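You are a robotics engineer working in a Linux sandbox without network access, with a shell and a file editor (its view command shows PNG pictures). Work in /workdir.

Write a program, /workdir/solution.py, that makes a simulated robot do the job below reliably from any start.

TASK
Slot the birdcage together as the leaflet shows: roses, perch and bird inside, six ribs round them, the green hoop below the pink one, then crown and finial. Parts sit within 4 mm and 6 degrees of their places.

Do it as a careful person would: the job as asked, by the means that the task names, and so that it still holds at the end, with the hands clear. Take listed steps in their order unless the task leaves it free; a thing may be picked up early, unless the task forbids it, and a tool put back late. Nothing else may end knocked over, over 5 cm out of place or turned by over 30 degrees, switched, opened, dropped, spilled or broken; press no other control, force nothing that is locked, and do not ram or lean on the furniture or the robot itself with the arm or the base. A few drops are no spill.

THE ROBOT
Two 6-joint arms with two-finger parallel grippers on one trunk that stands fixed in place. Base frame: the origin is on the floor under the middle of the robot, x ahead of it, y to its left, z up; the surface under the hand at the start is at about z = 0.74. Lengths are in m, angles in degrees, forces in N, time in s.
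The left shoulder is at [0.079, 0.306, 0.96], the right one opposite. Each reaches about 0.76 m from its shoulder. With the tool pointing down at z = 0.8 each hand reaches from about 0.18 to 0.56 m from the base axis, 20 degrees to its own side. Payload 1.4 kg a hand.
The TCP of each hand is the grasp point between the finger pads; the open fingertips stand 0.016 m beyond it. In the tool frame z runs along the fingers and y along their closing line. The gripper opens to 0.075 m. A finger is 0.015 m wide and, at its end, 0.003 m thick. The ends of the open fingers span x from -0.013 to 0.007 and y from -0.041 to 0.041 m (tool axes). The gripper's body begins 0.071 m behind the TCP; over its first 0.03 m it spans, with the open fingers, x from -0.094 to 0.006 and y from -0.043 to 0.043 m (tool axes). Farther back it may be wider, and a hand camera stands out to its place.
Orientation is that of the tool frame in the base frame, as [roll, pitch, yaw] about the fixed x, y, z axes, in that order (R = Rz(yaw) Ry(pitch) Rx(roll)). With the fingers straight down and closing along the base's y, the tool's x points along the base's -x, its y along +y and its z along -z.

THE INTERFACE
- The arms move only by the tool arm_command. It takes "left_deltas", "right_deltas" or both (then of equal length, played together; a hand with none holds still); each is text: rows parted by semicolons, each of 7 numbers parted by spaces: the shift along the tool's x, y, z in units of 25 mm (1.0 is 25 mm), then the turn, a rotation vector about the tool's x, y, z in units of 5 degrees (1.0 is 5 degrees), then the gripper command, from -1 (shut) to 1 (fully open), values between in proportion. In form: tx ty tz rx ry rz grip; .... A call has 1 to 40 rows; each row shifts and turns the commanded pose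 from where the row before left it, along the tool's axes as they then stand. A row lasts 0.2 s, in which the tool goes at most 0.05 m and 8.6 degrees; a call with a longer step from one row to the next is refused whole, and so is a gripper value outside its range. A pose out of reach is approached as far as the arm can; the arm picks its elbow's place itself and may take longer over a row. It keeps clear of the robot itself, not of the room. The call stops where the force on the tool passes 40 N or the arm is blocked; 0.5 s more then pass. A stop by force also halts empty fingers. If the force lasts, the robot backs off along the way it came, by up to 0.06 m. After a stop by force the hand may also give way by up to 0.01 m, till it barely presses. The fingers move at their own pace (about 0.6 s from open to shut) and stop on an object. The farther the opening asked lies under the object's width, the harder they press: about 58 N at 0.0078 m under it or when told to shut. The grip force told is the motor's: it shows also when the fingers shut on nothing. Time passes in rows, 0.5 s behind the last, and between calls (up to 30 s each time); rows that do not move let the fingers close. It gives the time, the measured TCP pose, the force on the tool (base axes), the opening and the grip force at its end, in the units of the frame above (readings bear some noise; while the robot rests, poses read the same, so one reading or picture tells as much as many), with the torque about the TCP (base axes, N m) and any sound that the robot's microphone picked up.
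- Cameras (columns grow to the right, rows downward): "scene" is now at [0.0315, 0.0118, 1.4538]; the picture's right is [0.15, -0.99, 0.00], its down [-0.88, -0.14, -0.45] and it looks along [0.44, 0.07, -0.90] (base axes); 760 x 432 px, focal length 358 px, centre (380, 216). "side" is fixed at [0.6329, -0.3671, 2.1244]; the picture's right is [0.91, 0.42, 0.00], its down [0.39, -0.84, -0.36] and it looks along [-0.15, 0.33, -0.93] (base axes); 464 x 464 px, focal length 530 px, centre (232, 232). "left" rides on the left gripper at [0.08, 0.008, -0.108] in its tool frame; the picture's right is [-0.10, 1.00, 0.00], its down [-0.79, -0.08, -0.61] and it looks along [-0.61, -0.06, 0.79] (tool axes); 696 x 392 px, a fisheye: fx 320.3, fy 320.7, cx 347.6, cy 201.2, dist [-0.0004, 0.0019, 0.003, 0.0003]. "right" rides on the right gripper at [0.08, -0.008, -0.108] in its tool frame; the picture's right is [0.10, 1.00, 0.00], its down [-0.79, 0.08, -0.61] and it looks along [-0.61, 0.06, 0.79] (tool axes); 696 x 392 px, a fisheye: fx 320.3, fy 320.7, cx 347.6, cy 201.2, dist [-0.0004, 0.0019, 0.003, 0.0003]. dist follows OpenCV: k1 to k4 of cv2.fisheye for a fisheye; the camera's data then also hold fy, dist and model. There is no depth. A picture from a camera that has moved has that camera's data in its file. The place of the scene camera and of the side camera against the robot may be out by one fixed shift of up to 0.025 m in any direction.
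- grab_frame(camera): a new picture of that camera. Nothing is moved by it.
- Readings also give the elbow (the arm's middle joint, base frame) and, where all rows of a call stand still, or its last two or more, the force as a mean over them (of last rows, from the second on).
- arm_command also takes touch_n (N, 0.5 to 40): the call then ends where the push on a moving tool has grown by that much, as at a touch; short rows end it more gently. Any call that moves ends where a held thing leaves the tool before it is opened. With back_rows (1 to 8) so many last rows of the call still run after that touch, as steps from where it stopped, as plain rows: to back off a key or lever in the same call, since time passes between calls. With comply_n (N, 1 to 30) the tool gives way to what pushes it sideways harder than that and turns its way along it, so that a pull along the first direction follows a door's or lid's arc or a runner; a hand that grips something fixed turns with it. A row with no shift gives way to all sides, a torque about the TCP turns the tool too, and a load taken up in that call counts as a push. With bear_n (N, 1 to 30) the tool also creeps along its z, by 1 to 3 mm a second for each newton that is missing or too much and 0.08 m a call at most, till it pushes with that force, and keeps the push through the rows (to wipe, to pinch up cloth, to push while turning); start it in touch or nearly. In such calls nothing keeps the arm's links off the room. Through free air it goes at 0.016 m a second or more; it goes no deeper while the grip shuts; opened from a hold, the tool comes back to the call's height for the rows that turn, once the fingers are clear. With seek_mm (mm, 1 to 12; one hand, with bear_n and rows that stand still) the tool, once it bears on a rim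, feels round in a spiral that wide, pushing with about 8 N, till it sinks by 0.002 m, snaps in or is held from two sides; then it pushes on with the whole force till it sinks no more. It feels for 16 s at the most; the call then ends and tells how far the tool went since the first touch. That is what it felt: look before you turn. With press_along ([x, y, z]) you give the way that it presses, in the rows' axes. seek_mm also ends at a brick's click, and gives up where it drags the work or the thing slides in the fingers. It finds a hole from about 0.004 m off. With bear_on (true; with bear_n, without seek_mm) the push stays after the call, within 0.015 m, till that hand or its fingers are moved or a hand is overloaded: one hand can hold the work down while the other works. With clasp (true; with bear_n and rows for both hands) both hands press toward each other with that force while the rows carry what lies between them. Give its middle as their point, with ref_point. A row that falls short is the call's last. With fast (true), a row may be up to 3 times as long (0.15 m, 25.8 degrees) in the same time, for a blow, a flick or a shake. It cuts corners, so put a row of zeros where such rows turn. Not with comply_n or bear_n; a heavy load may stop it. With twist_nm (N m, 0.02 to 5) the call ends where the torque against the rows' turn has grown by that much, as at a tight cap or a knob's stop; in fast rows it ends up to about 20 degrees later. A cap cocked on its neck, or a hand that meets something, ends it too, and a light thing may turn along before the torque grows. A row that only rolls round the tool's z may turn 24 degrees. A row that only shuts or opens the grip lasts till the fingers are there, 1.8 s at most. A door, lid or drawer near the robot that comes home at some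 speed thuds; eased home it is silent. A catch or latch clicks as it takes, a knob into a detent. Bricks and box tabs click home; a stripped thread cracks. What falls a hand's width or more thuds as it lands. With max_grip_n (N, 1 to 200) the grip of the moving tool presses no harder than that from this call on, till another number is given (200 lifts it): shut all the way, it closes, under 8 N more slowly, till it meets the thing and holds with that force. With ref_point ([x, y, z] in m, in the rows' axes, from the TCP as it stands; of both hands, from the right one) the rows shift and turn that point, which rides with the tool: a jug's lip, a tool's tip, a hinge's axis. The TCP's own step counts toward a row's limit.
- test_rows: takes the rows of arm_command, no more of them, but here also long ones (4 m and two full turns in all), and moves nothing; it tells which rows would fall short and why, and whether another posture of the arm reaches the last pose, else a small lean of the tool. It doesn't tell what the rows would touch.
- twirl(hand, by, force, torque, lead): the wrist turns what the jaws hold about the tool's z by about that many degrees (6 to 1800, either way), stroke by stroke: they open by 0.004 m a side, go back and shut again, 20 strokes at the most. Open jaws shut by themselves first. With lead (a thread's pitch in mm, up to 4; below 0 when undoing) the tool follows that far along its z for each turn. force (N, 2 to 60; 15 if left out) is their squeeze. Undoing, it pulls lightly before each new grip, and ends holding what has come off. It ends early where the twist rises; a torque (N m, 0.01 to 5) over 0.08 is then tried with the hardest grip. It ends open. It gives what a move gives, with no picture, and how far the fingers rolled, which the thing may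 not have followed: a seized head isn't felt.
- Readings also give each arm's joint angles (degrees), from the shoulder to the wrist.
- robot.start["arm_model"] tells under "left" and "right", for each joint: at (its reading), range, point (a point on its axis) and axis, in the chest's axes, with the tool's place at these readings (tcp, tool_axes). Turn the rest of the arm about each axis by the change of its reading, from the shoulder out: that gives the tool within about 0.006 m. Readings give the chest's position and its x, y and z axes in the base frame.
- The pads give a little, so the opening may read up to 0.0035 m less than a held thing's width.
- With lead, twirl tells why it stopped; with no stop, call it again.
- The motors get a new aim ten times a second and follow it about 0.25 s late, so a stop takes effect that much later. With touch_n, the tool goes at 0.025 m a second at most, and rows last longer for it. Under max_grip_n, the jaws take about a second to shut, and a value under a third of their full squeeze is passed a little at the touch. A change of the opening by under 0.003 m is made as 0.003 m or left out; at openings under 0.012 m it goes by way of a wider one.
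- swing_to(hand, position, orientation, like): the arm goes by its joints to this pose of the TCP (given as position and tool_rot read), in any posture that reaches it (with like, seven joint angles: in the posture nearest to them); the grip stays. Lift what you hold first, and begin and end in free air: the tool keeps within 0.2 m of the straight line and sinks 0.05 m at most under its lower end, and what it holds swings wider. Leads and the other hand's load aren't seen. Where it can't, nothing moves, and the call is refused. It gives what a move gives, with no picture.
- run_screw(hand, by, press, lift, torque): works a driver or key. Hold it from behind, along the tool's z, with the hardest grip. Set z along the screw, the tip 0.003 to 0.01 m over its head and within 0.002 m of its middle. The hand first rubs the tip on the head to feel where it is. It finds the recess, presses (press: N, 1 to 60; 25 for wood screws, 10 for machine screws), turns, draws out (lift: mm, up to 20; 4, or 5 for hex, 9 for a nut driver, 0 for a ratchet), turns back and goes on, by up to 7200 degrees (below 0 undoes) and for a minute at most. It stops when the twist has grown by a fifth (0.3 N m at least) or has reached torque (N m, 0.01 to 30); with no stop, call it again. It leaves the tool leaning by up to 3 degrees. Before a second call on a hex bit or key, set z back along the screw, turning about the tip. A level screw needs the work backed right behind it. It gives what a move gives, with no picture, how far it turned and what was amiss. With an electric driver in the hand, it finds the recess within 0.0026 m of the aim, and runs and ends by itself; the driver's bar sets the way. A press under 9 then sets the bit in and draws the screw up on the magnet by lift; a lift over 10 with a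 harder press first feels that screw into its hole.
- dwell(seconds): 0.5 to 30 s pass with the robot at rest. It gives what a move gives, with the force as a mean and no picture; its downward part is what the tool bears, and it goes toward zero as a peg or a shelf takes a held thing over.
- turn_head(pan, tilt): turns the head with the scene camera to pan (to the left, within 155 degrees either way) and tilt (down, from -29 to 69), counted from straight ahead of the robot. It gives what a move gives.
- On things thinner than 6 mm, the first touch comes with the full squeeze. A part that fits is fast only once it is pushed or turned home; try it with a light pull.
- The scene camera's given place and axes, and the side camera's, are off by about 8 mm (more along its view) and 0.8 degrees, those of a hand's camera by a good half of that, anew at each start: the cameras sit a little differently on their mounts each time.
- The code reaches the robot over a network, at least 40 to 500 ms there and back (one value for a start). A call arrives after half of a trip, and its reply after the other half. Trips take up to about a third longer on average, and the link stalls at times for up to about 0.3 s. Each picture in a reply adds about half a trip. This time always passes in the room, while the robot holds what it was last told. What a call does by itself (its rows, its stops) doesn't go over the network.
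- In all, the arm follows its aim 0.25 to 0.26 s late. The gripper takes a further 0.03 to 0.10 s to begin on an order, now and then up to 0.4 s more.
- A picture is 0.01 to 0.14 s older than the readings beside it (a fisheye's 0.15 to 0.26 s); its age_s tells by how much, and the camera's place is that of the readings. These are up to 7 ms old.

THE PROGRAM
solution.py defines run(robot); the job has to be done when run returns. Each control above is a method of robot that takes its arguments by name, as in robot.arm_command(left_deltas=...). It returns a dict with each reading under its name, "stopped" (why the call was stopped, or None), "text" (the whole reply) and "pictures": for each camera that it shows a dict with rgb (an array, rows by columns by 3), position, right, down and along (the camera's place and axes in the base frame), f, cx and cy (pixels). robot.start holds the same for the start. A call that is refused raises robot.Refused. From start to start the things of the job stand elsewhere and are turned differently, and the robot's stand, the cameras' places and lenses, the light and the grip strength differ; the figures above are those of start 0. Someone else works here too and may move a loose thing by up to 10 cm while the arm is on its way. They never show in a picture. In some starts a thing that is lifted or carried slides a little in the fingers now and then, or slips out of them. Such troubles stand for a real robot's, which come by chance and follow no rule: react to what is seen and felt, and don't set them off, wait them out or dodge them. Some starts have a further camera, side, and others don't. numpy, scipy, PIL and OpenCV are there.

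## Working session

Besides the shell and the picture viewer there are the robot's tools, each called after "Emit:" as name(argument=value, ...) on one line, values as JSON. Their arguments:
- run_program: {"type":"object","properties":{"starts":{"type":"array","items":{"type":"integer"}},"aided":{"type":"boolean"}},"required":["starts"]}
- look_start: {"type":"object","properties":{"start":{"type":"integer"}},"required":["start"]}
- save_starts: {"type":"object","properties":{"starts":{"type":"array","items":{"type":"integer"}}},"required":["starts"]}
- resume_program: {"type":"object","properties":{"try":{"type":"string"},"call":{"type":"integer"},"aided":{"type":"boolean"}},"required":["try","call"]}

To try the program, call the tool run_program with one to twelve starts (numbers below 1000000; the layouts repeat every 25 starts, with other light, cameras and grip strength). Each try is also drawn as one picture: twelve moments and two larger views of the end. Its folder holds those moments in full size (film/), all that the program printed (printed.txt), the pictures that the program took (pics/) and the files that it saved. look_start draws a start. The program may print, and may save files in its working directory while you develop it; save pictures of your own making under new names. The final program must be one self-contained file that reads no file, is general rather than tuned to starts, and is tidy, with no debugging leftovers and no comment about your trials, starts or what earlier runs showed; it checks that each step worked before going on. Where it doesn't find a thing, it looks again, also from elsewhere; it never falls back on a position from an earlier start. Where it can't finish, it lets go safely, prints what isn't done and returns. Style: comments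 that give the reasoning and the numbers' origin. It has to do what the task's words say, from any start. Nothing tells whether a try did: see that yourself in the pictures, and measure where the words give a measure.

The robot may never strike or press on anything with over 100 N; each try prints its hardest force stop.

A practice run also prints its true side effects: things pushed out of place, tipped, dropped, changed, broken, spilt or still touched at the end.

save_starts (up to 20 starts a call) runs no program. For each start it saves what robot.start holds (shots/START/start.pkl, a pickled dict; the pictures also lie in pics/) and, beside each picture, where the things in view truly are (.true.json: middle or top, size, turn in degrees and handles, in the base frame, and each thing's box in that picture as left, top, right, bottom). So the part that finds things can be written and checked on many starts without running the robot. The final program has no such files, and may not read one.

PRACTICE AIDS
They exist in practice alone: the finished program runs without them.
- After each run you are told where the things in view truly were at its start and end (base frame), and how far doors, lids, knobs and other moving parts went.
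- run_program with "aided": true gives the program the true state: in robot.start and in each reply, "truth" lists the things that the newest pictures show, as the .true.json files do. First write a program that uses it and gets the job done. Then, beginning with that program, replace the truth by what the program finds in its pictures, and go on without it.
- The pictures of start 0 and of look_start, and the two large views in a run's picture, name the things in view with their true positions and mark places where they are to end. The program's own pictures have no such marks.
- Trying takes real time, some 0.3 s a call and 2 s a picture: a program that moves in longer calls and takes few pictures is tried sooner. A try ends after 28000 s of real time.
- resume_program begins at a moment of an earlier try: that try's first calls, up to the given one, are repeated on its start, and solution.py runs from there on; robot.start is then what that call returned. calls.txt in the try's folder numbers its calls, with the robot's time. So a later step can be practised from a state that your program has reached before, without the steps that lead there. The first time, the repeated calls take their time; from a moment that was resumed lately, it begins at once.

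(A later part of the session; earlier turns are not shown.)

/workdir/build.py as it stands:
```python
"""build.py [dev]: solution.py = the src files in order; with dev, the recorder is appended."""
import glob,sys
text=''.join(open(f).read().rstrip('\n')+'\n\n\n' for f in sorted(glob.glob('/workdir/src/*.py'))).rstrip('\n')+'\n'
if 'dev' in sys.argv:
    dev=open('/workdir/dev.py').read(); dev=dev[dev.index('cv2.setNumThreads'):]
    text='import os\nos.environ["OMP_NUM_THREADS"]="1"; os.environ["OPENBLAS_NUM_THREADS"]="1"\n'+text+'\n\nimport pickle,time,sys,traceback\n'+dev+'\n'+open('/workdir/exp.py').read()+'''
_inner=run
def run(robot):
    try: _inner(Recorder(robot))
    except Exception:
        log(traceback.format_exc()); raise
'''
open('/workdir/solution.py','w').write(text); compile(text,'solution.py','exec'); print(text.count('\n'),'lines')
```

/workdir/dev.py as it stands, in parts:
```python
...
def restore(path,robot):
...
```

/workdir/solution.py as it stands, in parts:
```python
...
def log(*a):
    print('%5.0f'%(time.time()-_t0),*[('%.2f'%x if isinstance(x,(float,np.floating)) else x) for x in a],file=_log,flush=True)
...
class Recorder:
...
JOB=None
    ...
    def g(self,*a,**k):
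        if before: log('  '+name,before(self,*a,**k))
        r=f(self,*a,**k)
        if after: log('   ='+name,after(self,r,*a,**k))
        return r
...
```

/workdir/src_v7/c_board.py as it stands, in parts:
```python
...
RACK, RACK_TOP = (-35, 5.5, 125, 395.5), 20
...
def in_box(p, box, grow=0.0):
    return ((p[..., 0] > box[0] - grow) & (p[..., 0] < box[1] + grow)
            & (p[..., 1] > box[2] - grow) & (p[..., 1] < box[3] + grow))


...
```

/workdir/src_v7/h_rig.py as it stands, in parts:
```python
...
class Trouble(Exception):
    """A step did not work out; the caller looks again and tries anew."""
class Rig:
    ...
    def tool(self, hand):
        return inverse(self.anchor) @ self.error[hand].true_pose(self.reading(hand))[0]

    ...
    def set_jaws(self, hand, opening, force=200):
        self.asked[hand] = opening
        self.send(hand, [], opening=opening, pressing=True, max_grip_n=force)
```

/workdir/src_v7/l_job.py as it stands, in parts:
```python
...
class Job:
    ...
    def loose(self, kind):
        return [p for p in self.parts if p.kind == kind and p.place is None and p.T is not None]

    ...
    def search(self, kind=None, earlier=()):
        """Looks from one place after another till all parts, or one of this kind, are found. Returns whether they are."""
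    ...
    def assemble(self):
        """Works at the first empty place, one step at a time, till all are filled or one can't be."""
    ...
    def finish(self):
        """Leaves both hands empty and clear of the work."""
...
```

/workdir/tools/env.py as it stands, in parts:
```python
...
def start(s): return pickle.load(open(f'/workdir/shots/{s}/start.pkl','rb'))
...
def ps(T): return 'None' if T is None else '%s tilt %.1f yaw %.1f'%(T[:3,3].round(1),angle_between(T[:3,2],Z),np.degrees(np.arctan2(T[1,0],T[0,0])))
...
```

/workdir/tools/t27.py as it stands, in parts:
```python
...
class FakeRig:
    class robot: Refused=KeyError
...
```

```bash
cd /workdir && cp exp.py exp_plain.py && cat > exp.py <<'E'
PATIENCE=1500
_run=run
def drop_test(robot,seed):
    """ribs only; each is let fall once on its way"""
    global PATIENCE
    PATIENCE=1150
    dice=np.random.default_rng(seed); dropped=set(); gone=set(); tries=collections.Counter()
    _filling=Job.filling; Job.filling=lambda J,n: True if n is not None and (n<5 or n>10) else _filling(J,n)
    _loose=Job.loose; Job.loose=lambda J,k:[p for p in _loose(J,k) if id(p) not in gone]
    _follow=Rig.follow
    def follow(g,hand,way,**o):
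        h=JOB.hold
        if h and h.hand==hand and h.part.kind=='rib' and id(h.part) not in dropped and len(way)>3 and np.linalg.norm(way[0][:3,3]-way[-1][:3,3])>80:
            dropped.add(id(h.part)); k=max(2,int(len(way)*dice.uniform(.25,1.0)))
            _follow(g,hand,way[:k],pace=25); log('DROP at',ps(g.tool(hand)@h.P)); g.set_jaws(hand,25); g.robot.dwell(seconds=1); g.set_jaws(hand,0)
            raise Trouble('test drop')
        return _follow(g,hand,way,**o)
    Rig.follow=follow
    _pp=Job.plan_pick
    def plan_pick(J,n):
        for p in J.loose('rib'):
            if not in_box(p.T[:3,3],RACK) or p.T[2,2]<.9:
                tries[id(p)]+=1
                if tries[id(p)]>6: gone.add(id(p)); log('ABANDONED',ps(p.T)); raise Trouble('abandoned')
        return _pp(J,n)
    Job.plan_pick=plan_pick
    _regain=Job.regain
    def regain(J):
        p=J.hold and J.hold.part; _regain(J)
    J=Job(robot); J.search(earlier=J.rig.first_views); J.assemble(); J.finish()
def run(robot):
    s=int(os.getcwd().split('start')[-1])
    if robot.start['clock']>0:
        J=restore(open('/workdir/resume.txt').read().strip(),robot); J.assemble(); J.finish()
    elif s in (35,76,69): drop_test(robot,s)
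    else: _run(robot)
E
sed -n 1,60p tools/env.py; cat src/g_room.py | sed -n 100,206p
```

```text
import sys,glob,pickle,time,json,os
for _f in sorted(glob.glob('/workdir/src/*.py')): exec(compile(open(_f).read(),_f,'exec'))
np.set_printoptions(precision=2,suppress=True,linewidth=200)
_o=dict(globals()); exec(open('/workdir/tools/old_board.py').read(),_o); old_locate=_o['locate_camera']
def rundir(run):
    a=str(run).split('s'); return sorted(glob.glob(f'/workdir/runs/{int(a[0]):03d}_start'+(a[1] if len(a)>1 else '*')))[0]
def load(run,n): return pickle.load(open(f'{rundir(run)}/shot{int(n):03d}.pkl','rb'))
def start(s): return pickle.load(open(f'/workdir/shots/{s}/start.pkl','rb'))
def truth(s):
    out={}
    for f in sorted(glob.glob(f'/workdir/shots/{s%25}/pics/*.true.json')):
        for t in json.load(open(f))['things']: out[(t['name'],tuple(t['centre']))]=t
    return list(out.values())
def true_board(s):
    t=[t for t in truth(s) if t['name']=='green hoop'][0]; c=np.array(t['centre'])*1000
    return pose(p=[c[0]-10,c[1]+187,746])
def read_pose(rd,h): return pose(Rotation.from_euler('xyz',rd[h+'_tool_rot'],degrees=True).as_matrix(),np.array(rd[h+'_position'])*1000)
_s=open('/workdir/tools/meas.py').read(); exec(_s[_s.index('def ortho'):_s.index('def loc6')])
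def loc(run,n):
    d=load(run,n); v=View(d['pic']); B=true_board(int(rundir(run).split('start')[1])); g=inverse(B)@v.told
    r=old_locate(v,g,(12,3)); v.T=r[0] if r else g; v.ok=r is not None; v.read=d['read']; v.tool=inverse(B)@read_pose(d['read'],d['cam']) if d['cam'] in('left','right') else None; v.guess=g; v.hand=d['cam']
    v.opening=d['read'][d['cam']+'_grip_width']*1000 if d['cam'] in HANDS else 0; balance(v)
    return v
def balance(v):
    w=white_of(v); v.balanced=v.rgb/(w if w is not None else np.float32([180,180,180])); return v
def overlay(v,items,centre,half=34,S=300,screens=(),gamma=.75,dots=True):
    c=v.pixels(centre); h=half*v.f[0]/np.linalg.norm(centre-v.T[:3,3]); k=2*h/S; sg=-1 if v.dist is not None else 1
    im=cv2.warpAffine(v.rgb[:,:,::-1].copy(),np.array([[sg*k,0,c[0]-sg*h],[0,sg*k,c[1]-sg*h]]),(S,S),flags=cv2.INTER_CUBIC|cv2.WARP_INVERSE_MAP)
    im=np.uint8(255*np.clip(im/255,0,1)**gamma).copy()
    for j,(solid,T) in enumerate(items):
        for p in (v.pixels(outline(solid,T,v,[*v.screens,*screens],2.5)[0])-c)*sg/k+S/2: cv2.circle(im,tuple(np.int32(p*16)),12,((0,0,255),(0,255,255),(255,255,0))[j%3],-1,cv2.LINE_AA,4)
    return im
def shot(run,n):
    d=load(run,n); v=View(d['pic']); v.T=d['T']; v.tool=d['tool']; v.located=d['located']; v.balanced=v.rgb/d['white']; v.opening=d['opening']; v.hand=d['cam']; v.d=d; v.n=n
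    v.screens=[(gripper_solid(round(v.opening)),v.tool)] if v.tool is not None else []
    if 'screens' in d: v.screens=[(gripper_solid(o),T) for o,T in d['screens']]+[(BEAM,inverse(d['board']))]; v.arms=d['arms']; v.parts=d['parts']
    return v
def calls(run):
    f=open(rundir(run)+'/calls.pkl','rb'); out=[]
    while True:
        try: out.append(pickle.load(f))
        except EOFError: return out

def known(v,*but): return [(WOODWORK,np.eye(4)),(FLOOR,v.d.get("floor",np.eye(4)))]+[(SOLIDS[k],T) for i,(k,T,_) in enumerate(v.parts) if T is not None and i not in but]
def ps(T): return 'None' if T is None else '%s tilt %.1f yaw %.1f'%(T[:3,3].round(1),angle_between(T[:3,2],Z),np.degrees(np.arctan2(T[1,0],T[0,0])))
def th(T): z=T[:3,2]; return '%d/%d/r%d'%(round(angle_between(z,-Z)),round(np.degrees(np.arctan2(z[1],z[0]))),round(T[2,0]*10))
def gs(s): return '%s w%s @%s %s open %s c%.1f'%(s.hand[0],s.grasp and s.grasp.width,s.grasp and carry(s.grasp.G,Z*7).round().astype(int).tolist(),th(s.tool) if s.tool is not None else '',s.opening,s.cost)
def montage(ims,cols=4,name='a'):
    ims=list(ims)
    while len(ims)%cols: ims.append(0*ims[0])
    cv2.imwrite('/workdir/v/%s.png'%name,np.vstack([np.hstack(ims[i:i+cols]) for i in range(0,len(ims),cols)]))
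    def gaps(self, centres, radii):
        """The least gap for each row of balls; gaps over 30 mm aren't told apart."""
        return np.minimum(self.ball_gaps(centres, radii).min(1), 30)

    def roughly_clear(self, poses, margin):
        """A quick first sieve for tool poses, by the gripper's outermost balls alone."""
        return self.gaps(place_all(poses, OUTERMOST[:, :3]), OUTERMOST[:, 3]) > margin

    def clearance(self, hand, poses, opening, load=None):
        """For each tool pose the least gap round the arm and its load."""
        return self.gaps(*arm_balls(hand, self.board, poses, opening, load)) if len(poses) else np.zeros(0)

    def outer_clearance(self, hand, poses):
        """The same for all that lies behind the fingers, whose balls are the larger ones."""
        if not len(poses):
            return np.zeros(0)
        centres, radii = arm_balls(hand, self.board, poses, 0)
        return self.gaps(centres[:, radii > 15], radii[radii > 15])


def straight(A, B, step=10.0):
    """Poses on the straight way from A to B, without A."""
    change = step_between(A, B)
    count = int(max(np.linalg.norm(change[:3]) / step, np.linalg.norm(change[3:]) / 3)) + 1
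    return np.array([nudged(A, change * k / count) for k in range(1, count + 1)])


def evenly(a, b):
    """Postures at most 2 degrees apart that turn each joint evenly from a to b, without a."""
    count = int(np.abs(b - a).max() / 2) + 1
    return a + np.arange(1, count + 1)[:, None] / count * (b - a)


def grow_route(starts, goals, free):
    """Postures from one of the starts to one of the goals with free(a, b) between each two, or None.

    Two trees grow towards random postures and towards each other till they meet (RRT-Connect)."""
    trees, dice = [[[q] for q in starts], [[q] for q in goals]], np.random.default_rng(2)

    def extend(tree, target):
        route = min(tree, key=lambda r: np.abs(r[-1] - target).max())
        for q in [*evenly(route[-1], target)[5:-1:6], target]:
            if not free(route[-1], q):
                return route, False
            route = [*route, q]
            tree.append(route)
        return route, True

    for k in range(400):
        target = starts[0] + dice.random() * (goals[0] - starts[0]) + dice.normal(0, 15 + k / 10, 6)
        one, _ = extend(trees[k % 2], np.clip(target, JOINT_LOW + 20, JOINT_HIGH - 10))
        two, met = extend(trees[1 - k % 2], one[-1])
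        if met:
            rest = (one + two[-2::-1])[::-1 if k % 2 else 1]
            route = [rest.pop(0)]
            while rest:
                rest = rest[next(j for j in reversed(range(len(rest))) if j == 0 or free(route[-1], rest[j])):]
                route.append(rest.pop(0))
            return route
    return None


def find_way(room, hand, A, B, opening, load, roundabout, share=1.0):
    """A way from A to B that stays in reach and keeps its distance from everything, or None. Without
    roundabout only plain ways are tried: up or back, across, and down.

    The hand and its load keep 20 mm off and the arm's links 28, or a share of that. Near either end a ball may come
    12 mm closer than it is there, but no closer than the closest of them; further on it has to gain room steadily."""
    ends, radii = arm_balls(hand, room.board, np.array([A, B]), opening, load)
    gaps, wanted = room.ball_gaps(ends, radii, 40), np.where(radii > 25, 28, 20) * share
    at_ends = np.maximum(gaps.min(1, keepdims=True), gaps - 12 / share ** 2) - 1.5
    least_room = min(3.0, *joints_for(hand, room.board @ np.array([A, B]))[1]) - 1
    # The hand stays over the table, away from the robot's trunk and head.
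    x, _, z = carry(room.board, [A[:3, 3], B[:3, 3]]).T
    least_x, most_z = min(200, *x - 30), max(1150, *z + 30)

    def fine(way):
        x, _, z = carry(room.board, way[:, :3, 3]).T
        if joints_for(hand, room.board @ way)[1].min() < least_room or x.min() < least_x or z.max() > most_z:
            return False
        for k in range(min(4, len(way))):
            centres = arm_balls(hand, room.board, way[k::4], opening, load)[0]
            away = np.linalg.norm(centres[:, None] - ends, axis=-1)
            need = np.minimum(wanted, (at_ends + 0.25 * share * np.maximum(away - 25, 0)).min(1))
            if (room.ball_gaps(centres, radii, need) < need).any():
                return False
        return True

    def poses(postures):
        return inverse(room.board) @ chain(hand, postures)[2]

    def exits(T):
        """Postures that a straight move up or back along the fingers leads to."""
        moves = ((40, 0), (15, 40), (90, 0), (60, 60), (150, 0), (130, 70), (220, 30))
        stops = [U for up, back in moves for U in [shifted(T, Z * up - T[:3, 2] * back)] if fine(straight(T, U))]
        return joints_for(hand, room.board @ np.array([T, *stops]))[0]

    def free(a, b):
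        return fine(poses(evenly(a, b)))

    starts, goals = exits(A), exits(B)
    pairs = sorted(itertools.product(starts, goals), key=lambda p: np.abs(np.diff([starts[0], *p, goals[0]], axis=0)).max(1).sum())
    route = next((pair for pair in pairs if free(*pair)), None) or roundabout and grow_route(starts, goals, free)
    if not route:
        return find_way(room, hand, A, B, opening, load, True, 0.5) if roundabout and share == 1 else None
    return np.concatenate([straight(A, poses(route[0])), *(poses(evenly(a, b)) for a, b in zip(route, route[1:])),
                           straight(poses(route[-1]), B)])
```

```bash
cd /workdir && python build.py dev
```

```text
2751 lines
```

Emit:
run_program(starts=[67,35,76,69])

```text
start 67: the program ran to its end; ended at 873 s after 544 calls; force stops 0; side effects: none; picture: runs/021_start67/film.png
truly, at the start (base frame, m): small pink rose middle [0.28, 0.134, 0.762], turned -135.0 degrees; small pink rose middle [0.307, 0.214, 0.762], turned -35.0 degrees; small pink rose middle [0.272, -0.011, 0.762], turned 123.0 degrees; gilt perch middle [0.37, 0.117, 0.755], turned 87.0 degrees; blue wooden bird middle [0.429, 0.144, 0.757], turned 91.0 degrees; white cage rib middle [0.487, 0.345, 0.839], turned 180.0 degrees; white cage rib middle [0.487, 0.299, 0.839], turned 180.0 degrees; white cage rib middle [0.487, 0.253, 0.839], turned 180.0 degrees; white cage rib middle [0.487, 0.207, 0.839], turned 180.0 degrees; white cage rib middle [0.487, 0.161, 0.839], turned 180.0 degrees; white cage rib middle [0.487, 0.115, 0.839], turned 180.0 degrees; green hoop middle [0.495, -0.217, 0.757], turned -90.0 degrees; pink hoop middle [0.495, -0.396, 0.757], turned -90.0 degrees; gilt crown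 middle [0.301, -0.215, 0.756], turned 2.0 degrees; white finial middle [0.303, -0.296, 0.766], turned -85.0 degrees; teal craft board middle [0.45, -0.03, 0.753], turned -90.0 degrees
truly, at the end (base frame, m): small pink rose middle [0.456, -0.029, 0.778], turned 165.0 degrees; small pink rose middle [0.5, -0.005, 0.778], turned -81.0 degrees; small pink rose middle [0.5, -0.055, 0.778], turned 32.0 degrees; gilt perch middle [0.485, -0.029, 0.79], turned 75.0 degrees; blue wooden bird middle [0.485, -0.029, 0.834], turned -69.0 degrees; white cage rib middle [0.485, 0.012, 0.844], turned 90.0 degrees; white cage rib middle [0.45, -0.008, 0.844], turned 150.0 degrees; white cage rib middle [0.448, -0.049, 0.844], turned -149.0 degrees; white cage rib middle [0.485, -0.071, 0.844], turned -89.0 degrees; white cage rib middle [0.52, -0.051, 0.844], turned -30.0 degrees; white cage rib middle [0.521, -0.009, 0.844], turned 30.0 degrees; green hoop middle [0.484, -0.031, 0.809], turned -90.0 degrees; pink hoop middle [0.484, -0.031, 0.862], turned -90.0 degrees; gilt crown middle [0.486, -0.031, 0.936], turned 39.0 degrees; white finial middle [0.486, -0.031, 0.959], turned -84.0 degrees
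Trying again, as the right hand was stopped on its way: stopped in row 7 (right hand): the held thing left the tool; the commanded pose is now the measured one
Trying again, as the right hand was stopped on its way: stopped in row 6 (right hand): the held thing left the tool; the commanded pose is now the measured one
The birdcage is together.

start 35: the program ran to its end; ended at 576 s after 141 calls; force stops 25, the hardest at 92 N; side effects: cage board is still touched; picture: runs/021_start35/film.png
truly, at the start (base frame, m): small pink rose middle [0.262, 0.138, 0.756], turned 105.0 degrees; small pink rose middle [0.278, 0.062, 0.762], turned 115.0 degrees; small pink rose middle [0.359, 0.166, 0.762], turned 33.0 degrees; gilt perch middle [0.286, 0.229, 0.755], turned -162.0 degrees; blue wooden bird middle [0.364, 0.1, 0.757], turned -97.0 degrees; white cage rib middle [0.486, 0.295, 0.839], turned -180.0 degrees; white cage rib middle [0.486, 0.249, 0.839], turned -180.0 degrees; white cage rib middle [0.486, 0.203, 0.839], turned -180.0 degrees; white cage rib middle [0.486, 0.157, 0.839], turned -180.0 degrees; white cage rib middle [0.486, 0.111, 0.839], turned -180.0 degrees; white cage rib middle [0.486, 0.065, 0.839], turned -180.0 degrees; green hoop middle [0.495, -0.267, 0.757], turned -90.0 degrees; pink hoop middle [0.495, -0.446, 0.757], turned -90.0 degrees; gilt crown middle [0.339, -0.286, 0.756], turned 59.0 degrees; white finial middle [0.25, -0.129, 0.748], turned 56.0 degrees; teal craft board middle [0.45, -0.08, 0.753], turned -90.0 degrees
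truly, at the end (base frame, m): small pink rose middle [0.262, 0.138, 0.756], turned 105.0 degrees; small pink rose middle [0.277, 0.063, 0.762], turned 115.0 degrees; small pink rose middle [0.358, 0.167, 0.762], turned 33.0 degrees; gilt perch middle [0.284, 0.229, 0.755], turned -162.0 degrees; blue wooden bird middle [0.363, 0.1, 0.757], turned -97.0 degrees; white cage rib middle [0.52, -0.058, 0.844], turned 30.0 degrees; white cage rib middle [0.485, 0.25, 0.839], turned -180.0 degrees; white cage rib middle [0.485, 0.204, 0.839], turned -180.0 degrees; white cage rib middle [0.485, 0.158, 0.839], turned -180.0 degrees; white cage rib middle [0.485, 0.112, 0.839], turned -180.0 degrees; white cage rib middle [0.509, -0.029, 0.773], turned -38.0 degrees; green hoop middle [0.494, -0.266, 0.757], turned -90.0 degrees; pink hoop middle [0.495, -0.445, 0.757], turned -90.0 degrees; gilt crown middle [0.339, -0.285, 0.756], turned 60.0 degrees; white finial middle [0.25, -0.129, 0.748], turned 56.0 degrees; napkin middle [0.849, 0.536, 0.765], its own corners [[0.879, 0.627, 0.742], [0.827, 0.569, 0.75], [0.868, 0.418, 0.74], [0.919, 0.444, 0.788]], 18% lying open
nd): the force on the tool passed its limit at 92 N (the readings are from after the stop); the commanded pose is now the measured one
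Trying again, as the left hand was stopped on its way: stopped in row 1 (left hand): the force on the tool passed its limit at 92 N (the readings are from after the stop); the commanded pose is now the measured one
Trying again, as the left hand was stopped on its way: stopped in row 1 (left hand): the force on the tool passed its limit at 92 N (the readings are from after the stop); the commanded pose is now the measured one
Trying again, as the left hand was stopped on its way: stopped in row 1 (left hand): the force on the tool passed its limit at 92 N (the readings are from after the stop); the commanded pose is now the measured one
Trying again, as the left hand was stopped on its way: stopped in row 1 (left hand): the force on the tool passed its limit at 92 N (the readings are from after the stop); the commanded pose is now the measured one
Trying again, as the left hand was stopped on its way: stopped in row 1 (left hand): the force on the tool passed its limit at 92 N (the readings are from after the stop); the commanded pose is now the measured one
Trying again, as the left hand was stopped on its way: stopped in row 1 (left hand): the force on the tool passed its limit at 92 N (the readings are from after the stop); the commanded pose is now the measured one
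Trying again, as the left hand was stopped on its way: stopped in row 1 (left hand): the force on the tool passed its limit at 92 N (the readings are from after the stop); the commanded pose is now the measured one
Trying again, as the left hand was stopped on its way: stopped in row 1 (left hand): the force on the tool passed its limit at 92 N (the readings are from after the stop); the commanded pose is now the measured one
Trying again, as the left hand was stopped on its way: stopped in row 1 (left hand): the force on the tool passed its limit at 92 N (the readings are from after the stop); the commanded pose is now the measured one
Trying again, as the left hand was stopped on its way: stopped in row 1 (left hand): the force on the tool passed its limit at 92 N (the readings are from after the stop); the commanded pose is now the measured one
Trying again, as the left hand was stopped on its way: stopped in row 1 (left hand): the force on the tool passed its limit at 92 N (the readings are from after the stop); the commanded pose is now the measured one

start 76: the program ran to its end; ended at 1088 s after 490 calls; force stops 0; side effects: none; picture: runs/021_start76/film.png
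truly, at the start (base frame, m): small pink rose middle [0.348, 0.15, 0.762], turned 143.0 degrees; small pink rose middle [0.25, -0.008, 0.756], turned -30.0 degrees; small pink rose middle [0.255, 0.076, 0.749], turned -118.0 degrees; gilt perch middle [0.29, -0.045, 0.755], turned 0.0 degrees; blue wooden bird middle [0.313, -0.271, 0.757], turned 52.0 degrees; white cage rib middle [0.487, 0.295, 0.839], turned 180.0 degrees; white cage rib middle [0.487, 0.249, 0.839], turned 180.0 degrees; white cage rib middle [0.487, 0.203, 0.839], turned 180.0 degrees; white cage rib middle [0.487, 0.157, 0.839], turned 180.0 degrees; white cage rib middle [0.487, 0.111, 0.839], turned 180.0 degrees; white cage rib middle [0.487, 0.065, 0.839], turned 180.0 degrees; green hoop middle [0.495, -0.267, 0.757], turned -90.0 degrees; pink hoop middle [0.495, -0.446, 0.757], turned -90.0 degrees; gilt crown middle [0.29, -0.33, 0.756], turned -160.0 degrees; white finial middle [0.282, -0.098, 0.766], turned -122.0 degrees; teal craft board middle [0.45, -0.08, 0.753], turned -90.0 degrees
truly, at the end (base frame, m): small pink rose middle [0.348, 0.15, 0.762], turned 143.0 degrees; small pink rose middle [0.25, -0.008, 0.756], turned -30.0 degrees; small pink rose middle [0.255, 0.076, 0.749], turned -118.0 degrees; gilt perch middle [0.29, -0.045, 0.755], turned 0.0 degrees; blue wooden bird middle [0.313, -0.271, 0.757], turned 52.0 degrees; white cage rib middle [0.485, -0.121, 0.844], turned -91.0 degrees; white cage rib middle [0.521, -0.101, 0.844], turned -30.0 degrees; white cage rib middle [0.435, -0.061, 0.774], turned 26.0 degrees; white cage rib middle [0.446, -0.103, 0.849], turned -150.0 degrees; white cage rib middle [0.47, -0.045, 0.773], turned -172.0 degrees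; white cage rib middle [0.521, -0.059, 0.844], turned 30.0 degrees; green hoop middle [0.495, -0.267, 0.757], turned -90.0 degrees; pink hoop middle [0.495, -0.446, 0.757], turned -90.0 degrees; gilt crown middle [0.29, -0.33, 0.756], turned -159.0 degrees; white finial middle [0.282, -0.098, 0.766], turned -122.0 degrees; birdcage floor middle [0.485, -0.08, 0.758], turned -90.0 degrees
Trying again, as test drop
Trying again, as test drop
Trying again, as test drop
Trying again, as test drop
Trying again, as test drop
Trying again, as test drop
Trying again, as the rib is no longer where it was
Trying again, as the fingers shut to 0 mm on the rib
Trying again, as the fingers shut to 0 mm on the rib
Trying again, as the fingers shut to 0 mm on the rib
Trying again, as the rib meets something over its place
Trying again, as the fingers shut to 0 mm on the rib
Trying again, as the fingers shut to 0 mm on the rib

start 69: the program ran to its end; ended at 1187 s after 604 calls; force stops 2, the hardest at 56 N; side effects: none; picture: runs/021_start69/film.png
truly, at the start (base frame, m): small pink rose middle [0.325, 0.101, 0.762], turned 119.0 degrees; small pink rose middle [0.324, 0.053, 0.762], turned 9.0 degrees; small pink rose middle [0.322, 0.178, 0.762], turned -63.0 degrees; gilt perch middle [0.304, -0.083, 0.751], turned 106.0 degrees; blue wooden bird middle [0.353, -0.226, 0.757], turned 59.0 degrees; white cage rib middle [0.537, 0.395, 0.839], turned 180.0 degrees; white cage rib middle [0.537, 0.349, 0.839], turned 180.0 degrees; white cage rib middle [0.537, 0.303, 0.839], turned 180.0 degrees; white cage rib middle [0.537, 0.257, 0.839], turned 180.0 degrees; white cage rib middle [0.537, 0.211, 0.839], turned 180.0 degrees; white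 cage rib middle [0.537, 0.165, 0.839], turned 180.0 degrees; green hoop middle [0.545, -0.167, 0.757], turned -90.0 degrees; pink hoop middle [0.545, -0.346, 0.757], turned -90.0 degrees; gilt crown middle [0.374, -0.287, 0.756], turned 140.0 degrees; white finial middle [0.327, -0.021, 0.766], turned 90.0 degrees; teal craft board middle [0.5, 0.02, 0.753], turned -90.0 degrees
truly, at the end (base frame, m): small pink rose middle [0.324, 0.102, 0.762], turned 119.0 degrees; small pink rose middle [0.323, 0.054, 0.762], turned 9.0 degrees; small pink rose middle [0.321, 0.179, 0.762], turned -63.0 degrees; gilt perch middle [0.304, -0.081, 0.751], turned 106.0 degrees; blue wooden bird middle [0.353, -0.225, 0.757], turned 59.0 degrees; white cage rib middle [0.581, 0.167, 0.762], turned 115.0 degrees; white cage rib middle [0.446, -0.046, 0.844], turned -158.0 degrees; white cage rib middle [0.434, -0.072, 0.819], turned -69.0 degrees; white cage rib middle [0.613, -0.014, 0.748], turned 163.0 degrees; white cage rib middle [0.506, 0.01, 0.773], turned -142.0 degrees; white cage rib middle [0.523, -0.017, 0.844], turned 22.0 degrees; green hoop middle [0.547, -0.179, 0.757], turned -92.0 degrees; pink hoop middle [0.545, -0.345, 0.757], turned -90.0 degrees; gilt crown middle [0.374, -0.286, 0.756], turned 140.0 degrees; white finial middle [0.327, -0.02, 0.766], turned 90.0 degrees
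Trying again, as test drop
Trying again, as neither hand can get at the rib
Trying again, as the fingers shut to 0 mm on the rib
Trying again, as the rib is no longer where it was
Trying again, as neither hand can get at the rib
Trying again, as test drop
Trying again, as the rib is no longer where it was
Trying again, as the rib is no longer where it was
Trying again, as the fingers shut to 0 mm on the rib
Trying again, as the fingers shut to 0 mm on the rib
Trying again, as test drop
Trying again, as neither hand can get at the rib
Trying again, as test drop
Trying again, as test drop
Trying again, as test drop
Trying again, as the left hand was stopped on its way: stopped in row 33 (left hand): the force on the tool passed its limit at 56 N (the readings are from after the stop); the commanded pose is now the measured one
Trying again, as the left hand was stopped on its way: stopped in row 4 (left hand): the force on the tool passed its limit at 41 N (the readings are from after the stop); the commanded pose is now the measured one
Trying again, as the rib doesn't go into its place
Trying again, as the rib doesn't go into its place
Trying again, as the rib doesn't go into its place
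```

```bash
cd /workdir && grep -nE "DROP|FILL|pick |=sight|PRINT|=search|ABAND" runs/021_start35/log.txt | cut -c1-230 | head -40; echo; L=$(grep -n "passed its limit" runs/021_start35/log.txt | head -1 | cut -d: -f1); sed -n "$((L-45)),$((L+25))p" runs/021_start35/log.txt | cut -c1-250
```

```text
8:   51    =search lost []
9:   51 FILL 5 rib t=7
11:   51   pick rib at [-13.8 374.8  20.1] tilt 0.0 yaw -179.9: l w4 @[3, 0, 74] 75/0/r-10 open 22.0 c3.2
14:   97    =sight True [-14.2 374.3  20.3] tilt 0.9 yaw 179.1
24:  147 DROP at [-33.5 228.  212.3] tilt 13.9 yaw 139.9
28:  159 PRINT Trying again, as test drop
35:  184    =search lost []
38:  184   pick rib at [-45.6 204.   12.7] tilt 89.9 yaw 165.1 axis -105: l w12.5 @[2, -9, 56] 38/-40/r-2 open 30.5 c4.1
41:  210    =sight True [-47.5 205.3  16. ] tilt 92.4 yaw 165.1 axis -103
48:  244 PRINT Trying again, as the fingers shut to 0 mm on the rib
51:  245   pick rib at [-47.5 205.3  16. ] tilt 92.4 yaw 165.1 axis -103: l w18 @[5, -9, 20] 40/-34/r-2 open 28.0 c5.3
54:  253    =sight True [-48.3 205.1  14.3] tilt 91.5 yaw 167.7 axis -101
60:  292 PRINT Trying again, as the fingers shut to 0 mm on the rib
63:  292   pick rib at [-48.3 205.1  14.3] tilt 91.5 yaw 167.7 axis -101: l w12.5 @[2, -9, 56] 42/-32/r-2 open 30.5 c6.9
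66:  300    =sight True [-48.8 205.7  13.8] tilt 91.8 yaw 166.4 axis -102
115:  542 FILL 6 rib t=130
117:  543   pick rib at [-14.  144.8  19.9] tilt 0.1 yaw -179.9: r w4 @[1, 0, 70] 45/0/r-7 open 22.0 c1.1
121:  562    =sight True [-12.6 145.8  19.9] tilt 0.8 yaw -178.9
131:  608 DROP at [-31.4 -28.7 168. ] tilt 20.9 yaw -115.1 axis 56
135:  619 PRINT Trying again, as test drop
160:  802    =search lost []
170:  838   pick rib at [ 46.9 206.4  30.7] tilt 91.9 yaw 10.6 axis -80: l w14 @[1, -1, 73] 28/-85/r-5 open 32.0 c11.1
175:  879    =sight False None
176:  879 PRINT Trying again, as the rib is no longer where it was
180:  906 PRINT Trying again, as the left hand was stopped on its way: row 7 (row 7: the arm is stretched; short by 0.011 m and 2.0 degrees)
184:  920 PRINT Trying again, as the left hand was stopped on its way: stopped in row 24 (left hand): the force on the tool passed its limit at 40 N (the readings are from after the stop); the commanded pose is now the measured on
187:  924 PRINT Trying again, as the left hand was stopped on its way: stopped in row 3 (left hand): the arm was blocked; the commanded pose is now the measured one
190:  928 PRINT Trying again, as the left hand was stopped on its way: stopped in row 1 (left hand): the force on the tool passed its limit at 40 N (the readings are from after the stop); the commanded pose is now the measured one
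193: 1012 PRINT Trying again, as the left hand was stopped on its way: stopped in row 1 (left hand): the force on the tool passed its limit at 86 N (the readings are from after the stop); the commanded pose is now the measured one
196: 1091 PRINT Trying again, as the left hand was stopped on its way: stopped in row 1 (left hand): the force on the tool passed its limit at 88 N (the readings are from after the stop); the commanded pose is now the measured one
199: 1141 PRINT Trying again, as the left hand was stopped on its way: stopped in row 1 (left hand): the force on the tool passed its limit at 90 N (the readings are from after the stop); the commanded pose is now the measured one
202: 1205 PRINT Trying again, as the left hand was stopped on its way: stopped in row 1 (left hand): the force on the tool passed its limit at 91 N (the readings are from after the stop); the commanded pose is now the measured one
205: 1251 PRINT Trying again, as the left hand was stopped on its way: stopped in row 1 (left hand): the force on the tool passed its limit at 91 N (the readings are from after the stop); the commanded pose is now the measured one
208: 1316 PRINT Trying again, as the left hand was stopped on its way: stopped in row 1 (left hand): the force on the tool passed its limit at 91 N (the readings are from after the stop); the commanded pose is now the measured one
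211: 1383 PRINT Trying again, as the left hand was stopped on its way: stopped in row 1 (left hand): the force on the tool passed its limit at 92 N (the readings are from after the stop); the commanded pose is now the measured one
214: 1461 PRINT Trying again, as the left hand was stopped on its way: stopped in row 1 (left hand): the force on the tool passed its limit at 92 N (the readings are from after the stop); the commanded pose is now the measured one
217: 1595 PRINT Trying again, as the left hand was stopped on its way: stopped in row 1 (left hand): the force on the tool passed its limit at 92 N (the readings are from after the stop); the commanded pose is now the measured one
220: 1721 PRINT Trying again, as the left hand was stopped on its way: stopped in row 1 (left hand): the force on the tool passed its limit at 92 N (the readings are from after the stop); the commanded pose is now the measured one
223: 1838 PRINT Trying again, as the left hand was stopped on its way: stopped in row 1 (left hand): the force on the tool passed its limit at 92 N (the readings are from after the stop); the commanded pose is now the measured one
226: 1946 PRINT Trying again, as the left hand was stopped on its way: stopped in row 1 (left hand): the force on the tool passed its limit at 92 N (the readings are from after the stop); the commanded pose is now the measured one

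  628      #86 arm r 12  F [ 1. -1.  0.] w 20.0/0N 
  630      #87 shot 27 l  [-0.6  0.4  0.2 -0.1  0.   0.2] 
  633      #88 shot 28 r  [-0.3  0.4  0.2  0.1 -0.1  0. ] 
  635      #89 shot 29 s   
  662      #90 arm l 7  F [1. 0. 1.] w 28.4/0N  SHORT row 5 (row 5: joint 4 at its end (1 is at the shoulder); short by 0.009 m and 1.0 degrees)
  668      #91 arm r 8  F [-0.  0.  0.] w 74.9/0N 
  670      #92 shot 30 r  [ 1.9  0.1 -0.6 -0.2 -0.4 -0.1] 
  682      #93 arm l 6  F [ 2. -1.  0.] w 28.4/0N  SHORT row 2 (row 2: joint 4 at its end (1 is at the shoulder); short by 0.01 m and 0.0 degrees)
  687      #94 arm r 8  F [ 0. -0.  0.] w 74.9/0N 
  689      #95 shot 31 r  [ 2.1  0.3 -0.3  0.  -0.2 -0.1] 
  706      #96 arm l 11  F [-2.  1. -0.] w 28.4/0N  SHORT row 8 (row 8: joint 4 at its end (1 is at the shoulder); short by 0.025 m and 6.0 degrees)
  711      #97 arm l 8  F [0. 1. 0.] w 28.4/0N 
  717      #98 arm r 11  F [-3. -2. -1.] w 74.9/0N 
  720      #99 shot 32 r  [-0.3 -2.6  0.5 -0.1 -0.  -0.2] 
  738      #100 arm l 11  F [-1. -1. -1.] w 75.0/0N 
  740      #101 shot 33 l  [ 1.3  0.1  0.7  0.2 -0.2  0.1] 
  747      #102 arm r 9  F [-1.  0. -2.] w 74.9/0N 
  750      #103 shot 34 r  [ 0.4  1.1  0.4 -0.   0.1 -0.5] 
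  780      #104 arm l 17  F [-3. -1. -1.] w 75.0/0N 
  783      #105 shot 35 l  [ 0.5  1.3  1.  -0.2 -0.3 -0.3] 
  793      #106 arm r 17  F [ 2. -1.  0.] w 74.9/0N 
  795      #107 shot 36 r  [-0.1 -0.5  0.  -0.1  0.1  0.1] 
  802    =search lost []
  802   audit  [state 107] t=215
  824      #108 arm l 18  F [-1.  1. -0.] w 75.0/0N 
  824    =watch True 36/-15/r-6 [ 57.  80. 141.]
  826      #109 shot 37 l  [-5.2  1.5 -0.2  0.1  0.2  0. ] 
  835      #110 arm r 13  F [ 2.  1. -1.] w 74.9/0N 
  835    =watch True 48/30/r-7 [-18.  -4. 162.]
  837      #111 shot 38 r  [-0.6  0.1  0.1  0.   0.  -0.2] 
  838    =refit rib sup 0.76 n 358 off [ 0.2 -0.2  0.8] 0.10
  838   fetch  [state 111] t=230
  838   pick rib at [ 46.9 206.4  30.7] tilt 91.9 yaw 10.6 axis -80: l w14 @[1, -1, 73] 28/-85/r-5 open 32.0 c11.1
  849      #112 arm r 13  F [ 0.  0. -1.] w 74.9/0N 
  851    RRT 4 103 deg
  872      #113 arm l 30  F [-1.  1.  1.] w 32.3/0N 
  875      #114 shot 39 l  [-7.4  4.7  0.8 -0.1 -0.7  0. ] 
  879    =sight False None
  879 PRINT Trying again, as the rib is no longer where it was
  879   search rib
  882    RRT 4 110 deg
  906      #115 arm l 38  F [ 0. -1.  2.] w 32.3/0N  SHORT row 7 (row 7: the arm is stretched; short by 0.011 m and 2.0 degrees)
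  906 PRINT Trying again, as the left hand was stopped on its way: row 7 (row 7: the arm is stretched; short by 0.011 m and 2.0 degrees)
  906   search rib
  907    RRT 3 73 deg
  920      #116 arm l 30  F [21.  4. 16.] w 32.3/0N stopped in row 24 (left hand): the force on the tool passed its limit at 40 N (the readings are from after the stop); the commanded pose is now the measured one
  920 PRINT Trying again, as the left hand was stopped on its way: stopped in row 24 (left hand): the force on the tool passed its limit at 40 N (the readings are from after the stop); the commanded pose is now the measured one
  920   search rib
  924      #117 arm l 10  F [-20.  -1.  -9.] w 32.3/0N stopped in row 3 (left hand): the arm was blocked; the commanded pose is now the measured one
  924 PRINT Trying again, as the left hand was stopped on its way: stopped in row 3 (left hand): the arm was blocked; the commanded pose is now the measured one
  924   search rib
  928      #118 arm l 10  F [-247.  -32.  -64.] w 32.3/0N stopped in row 1 (left hand): the force on the tool passed its limit at 40 N (the readings are from after the stop); the commanded pose is now the measured one
  928 PRINT Trying again, as the left hand was stopped on its way: stopped in row 1 (left hand): the force on the tool passed its limit at 40 N (the readings are from after the stop); the commanded pose is now the measured one
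  928   search rib
 1012      #119 arm l 11  F [-723.  -31.  115.] w 31.6/0N stopped in row 1 (left hand): the force on the tool passed its limit at 86 N (the readings are from after the stop); the commanded pose is now the measured one
 1012 PRINT Trying again, as the left hand was stopped on its way: stopped in row 1 (left hand): the force on the tool passed its limit at 86 N (the readings are from after the stop); the commanded pose is now the measured one
 1012   search rib
 1091      #120 arm l 14  F [-726.  -30.  118.] w 31.8/0N stopped in row 1 (left hand): the force on the tool passed its limit at 88 N (the readings are from after the stop); the commanded pose is now the measured one
 1091 PRINT Trying again, as the left hand was stopped on its way: stopped in row 1 (left hand): the force on the tool passed its limit at 88 N (the readings are from after the stop); the commanded pose is now the measured one
 1091   search rib
 1141      #121 arm l 14  F [-728.  -31.  119.] w 31.9/0N stopped in row 1 (left hand): the force on the tool passed its limit at 90 N (the readings are from after the stop); the commanded pose is now the measured one
 1141 PRINT Trying again, as the left hand was stopped on its way: stopped in row 1 (left hand): the force on the tool passed its limit at 90 N (the readings are from after the stop); the commanded pose is now the measured one
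 1141   search rib
 1205      #122 arm l 14  F [-731.  -31.  120.] w 31.9/0N stopped in row 1 (left hand): the force on the tool passed its limit at 91 N (the readings are from after the stop); the commanded pose is now the measured one
 1205 PRINT Trying again, as the left hand was stopped on its way: stopped in row 1 (left hand): the force on the tool passed its limit at 91 N (the readings are from after the stop); the commanded pose is now the measured one
 1205   search rib
 1251      #123 arm l 14  F [-731.  -30.  119.] w 31.9/0N stopped in row 1 (left hand): the force on the tool passed its limit at 91 N (the readings are from after the stop); the commanded pose is now the measured one
 1251 PRINT Trying again, as the left hand was stopped on its way: stopped in row 1 (left hand): the force on the tool passed its limit at 91 N (the readings are from after the stop); the commanded pose is now the measured one
 1251   search rib
 1316      #124 arm l 14  F [-732.  -30.  119.] w 31.9/0N stopped in row 1 (left hand): the force on the tool passed its limit at 91 N (the readings are from after the stop); the commanded pose is now the measured one
 1316 PRINT Trying again, as the left hand was stopped on its way: stopped in row 1 (left hand): the force on the tool passed its limit at 91 N (the readings are from after the stop); the commanded pose is now the measured one
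```

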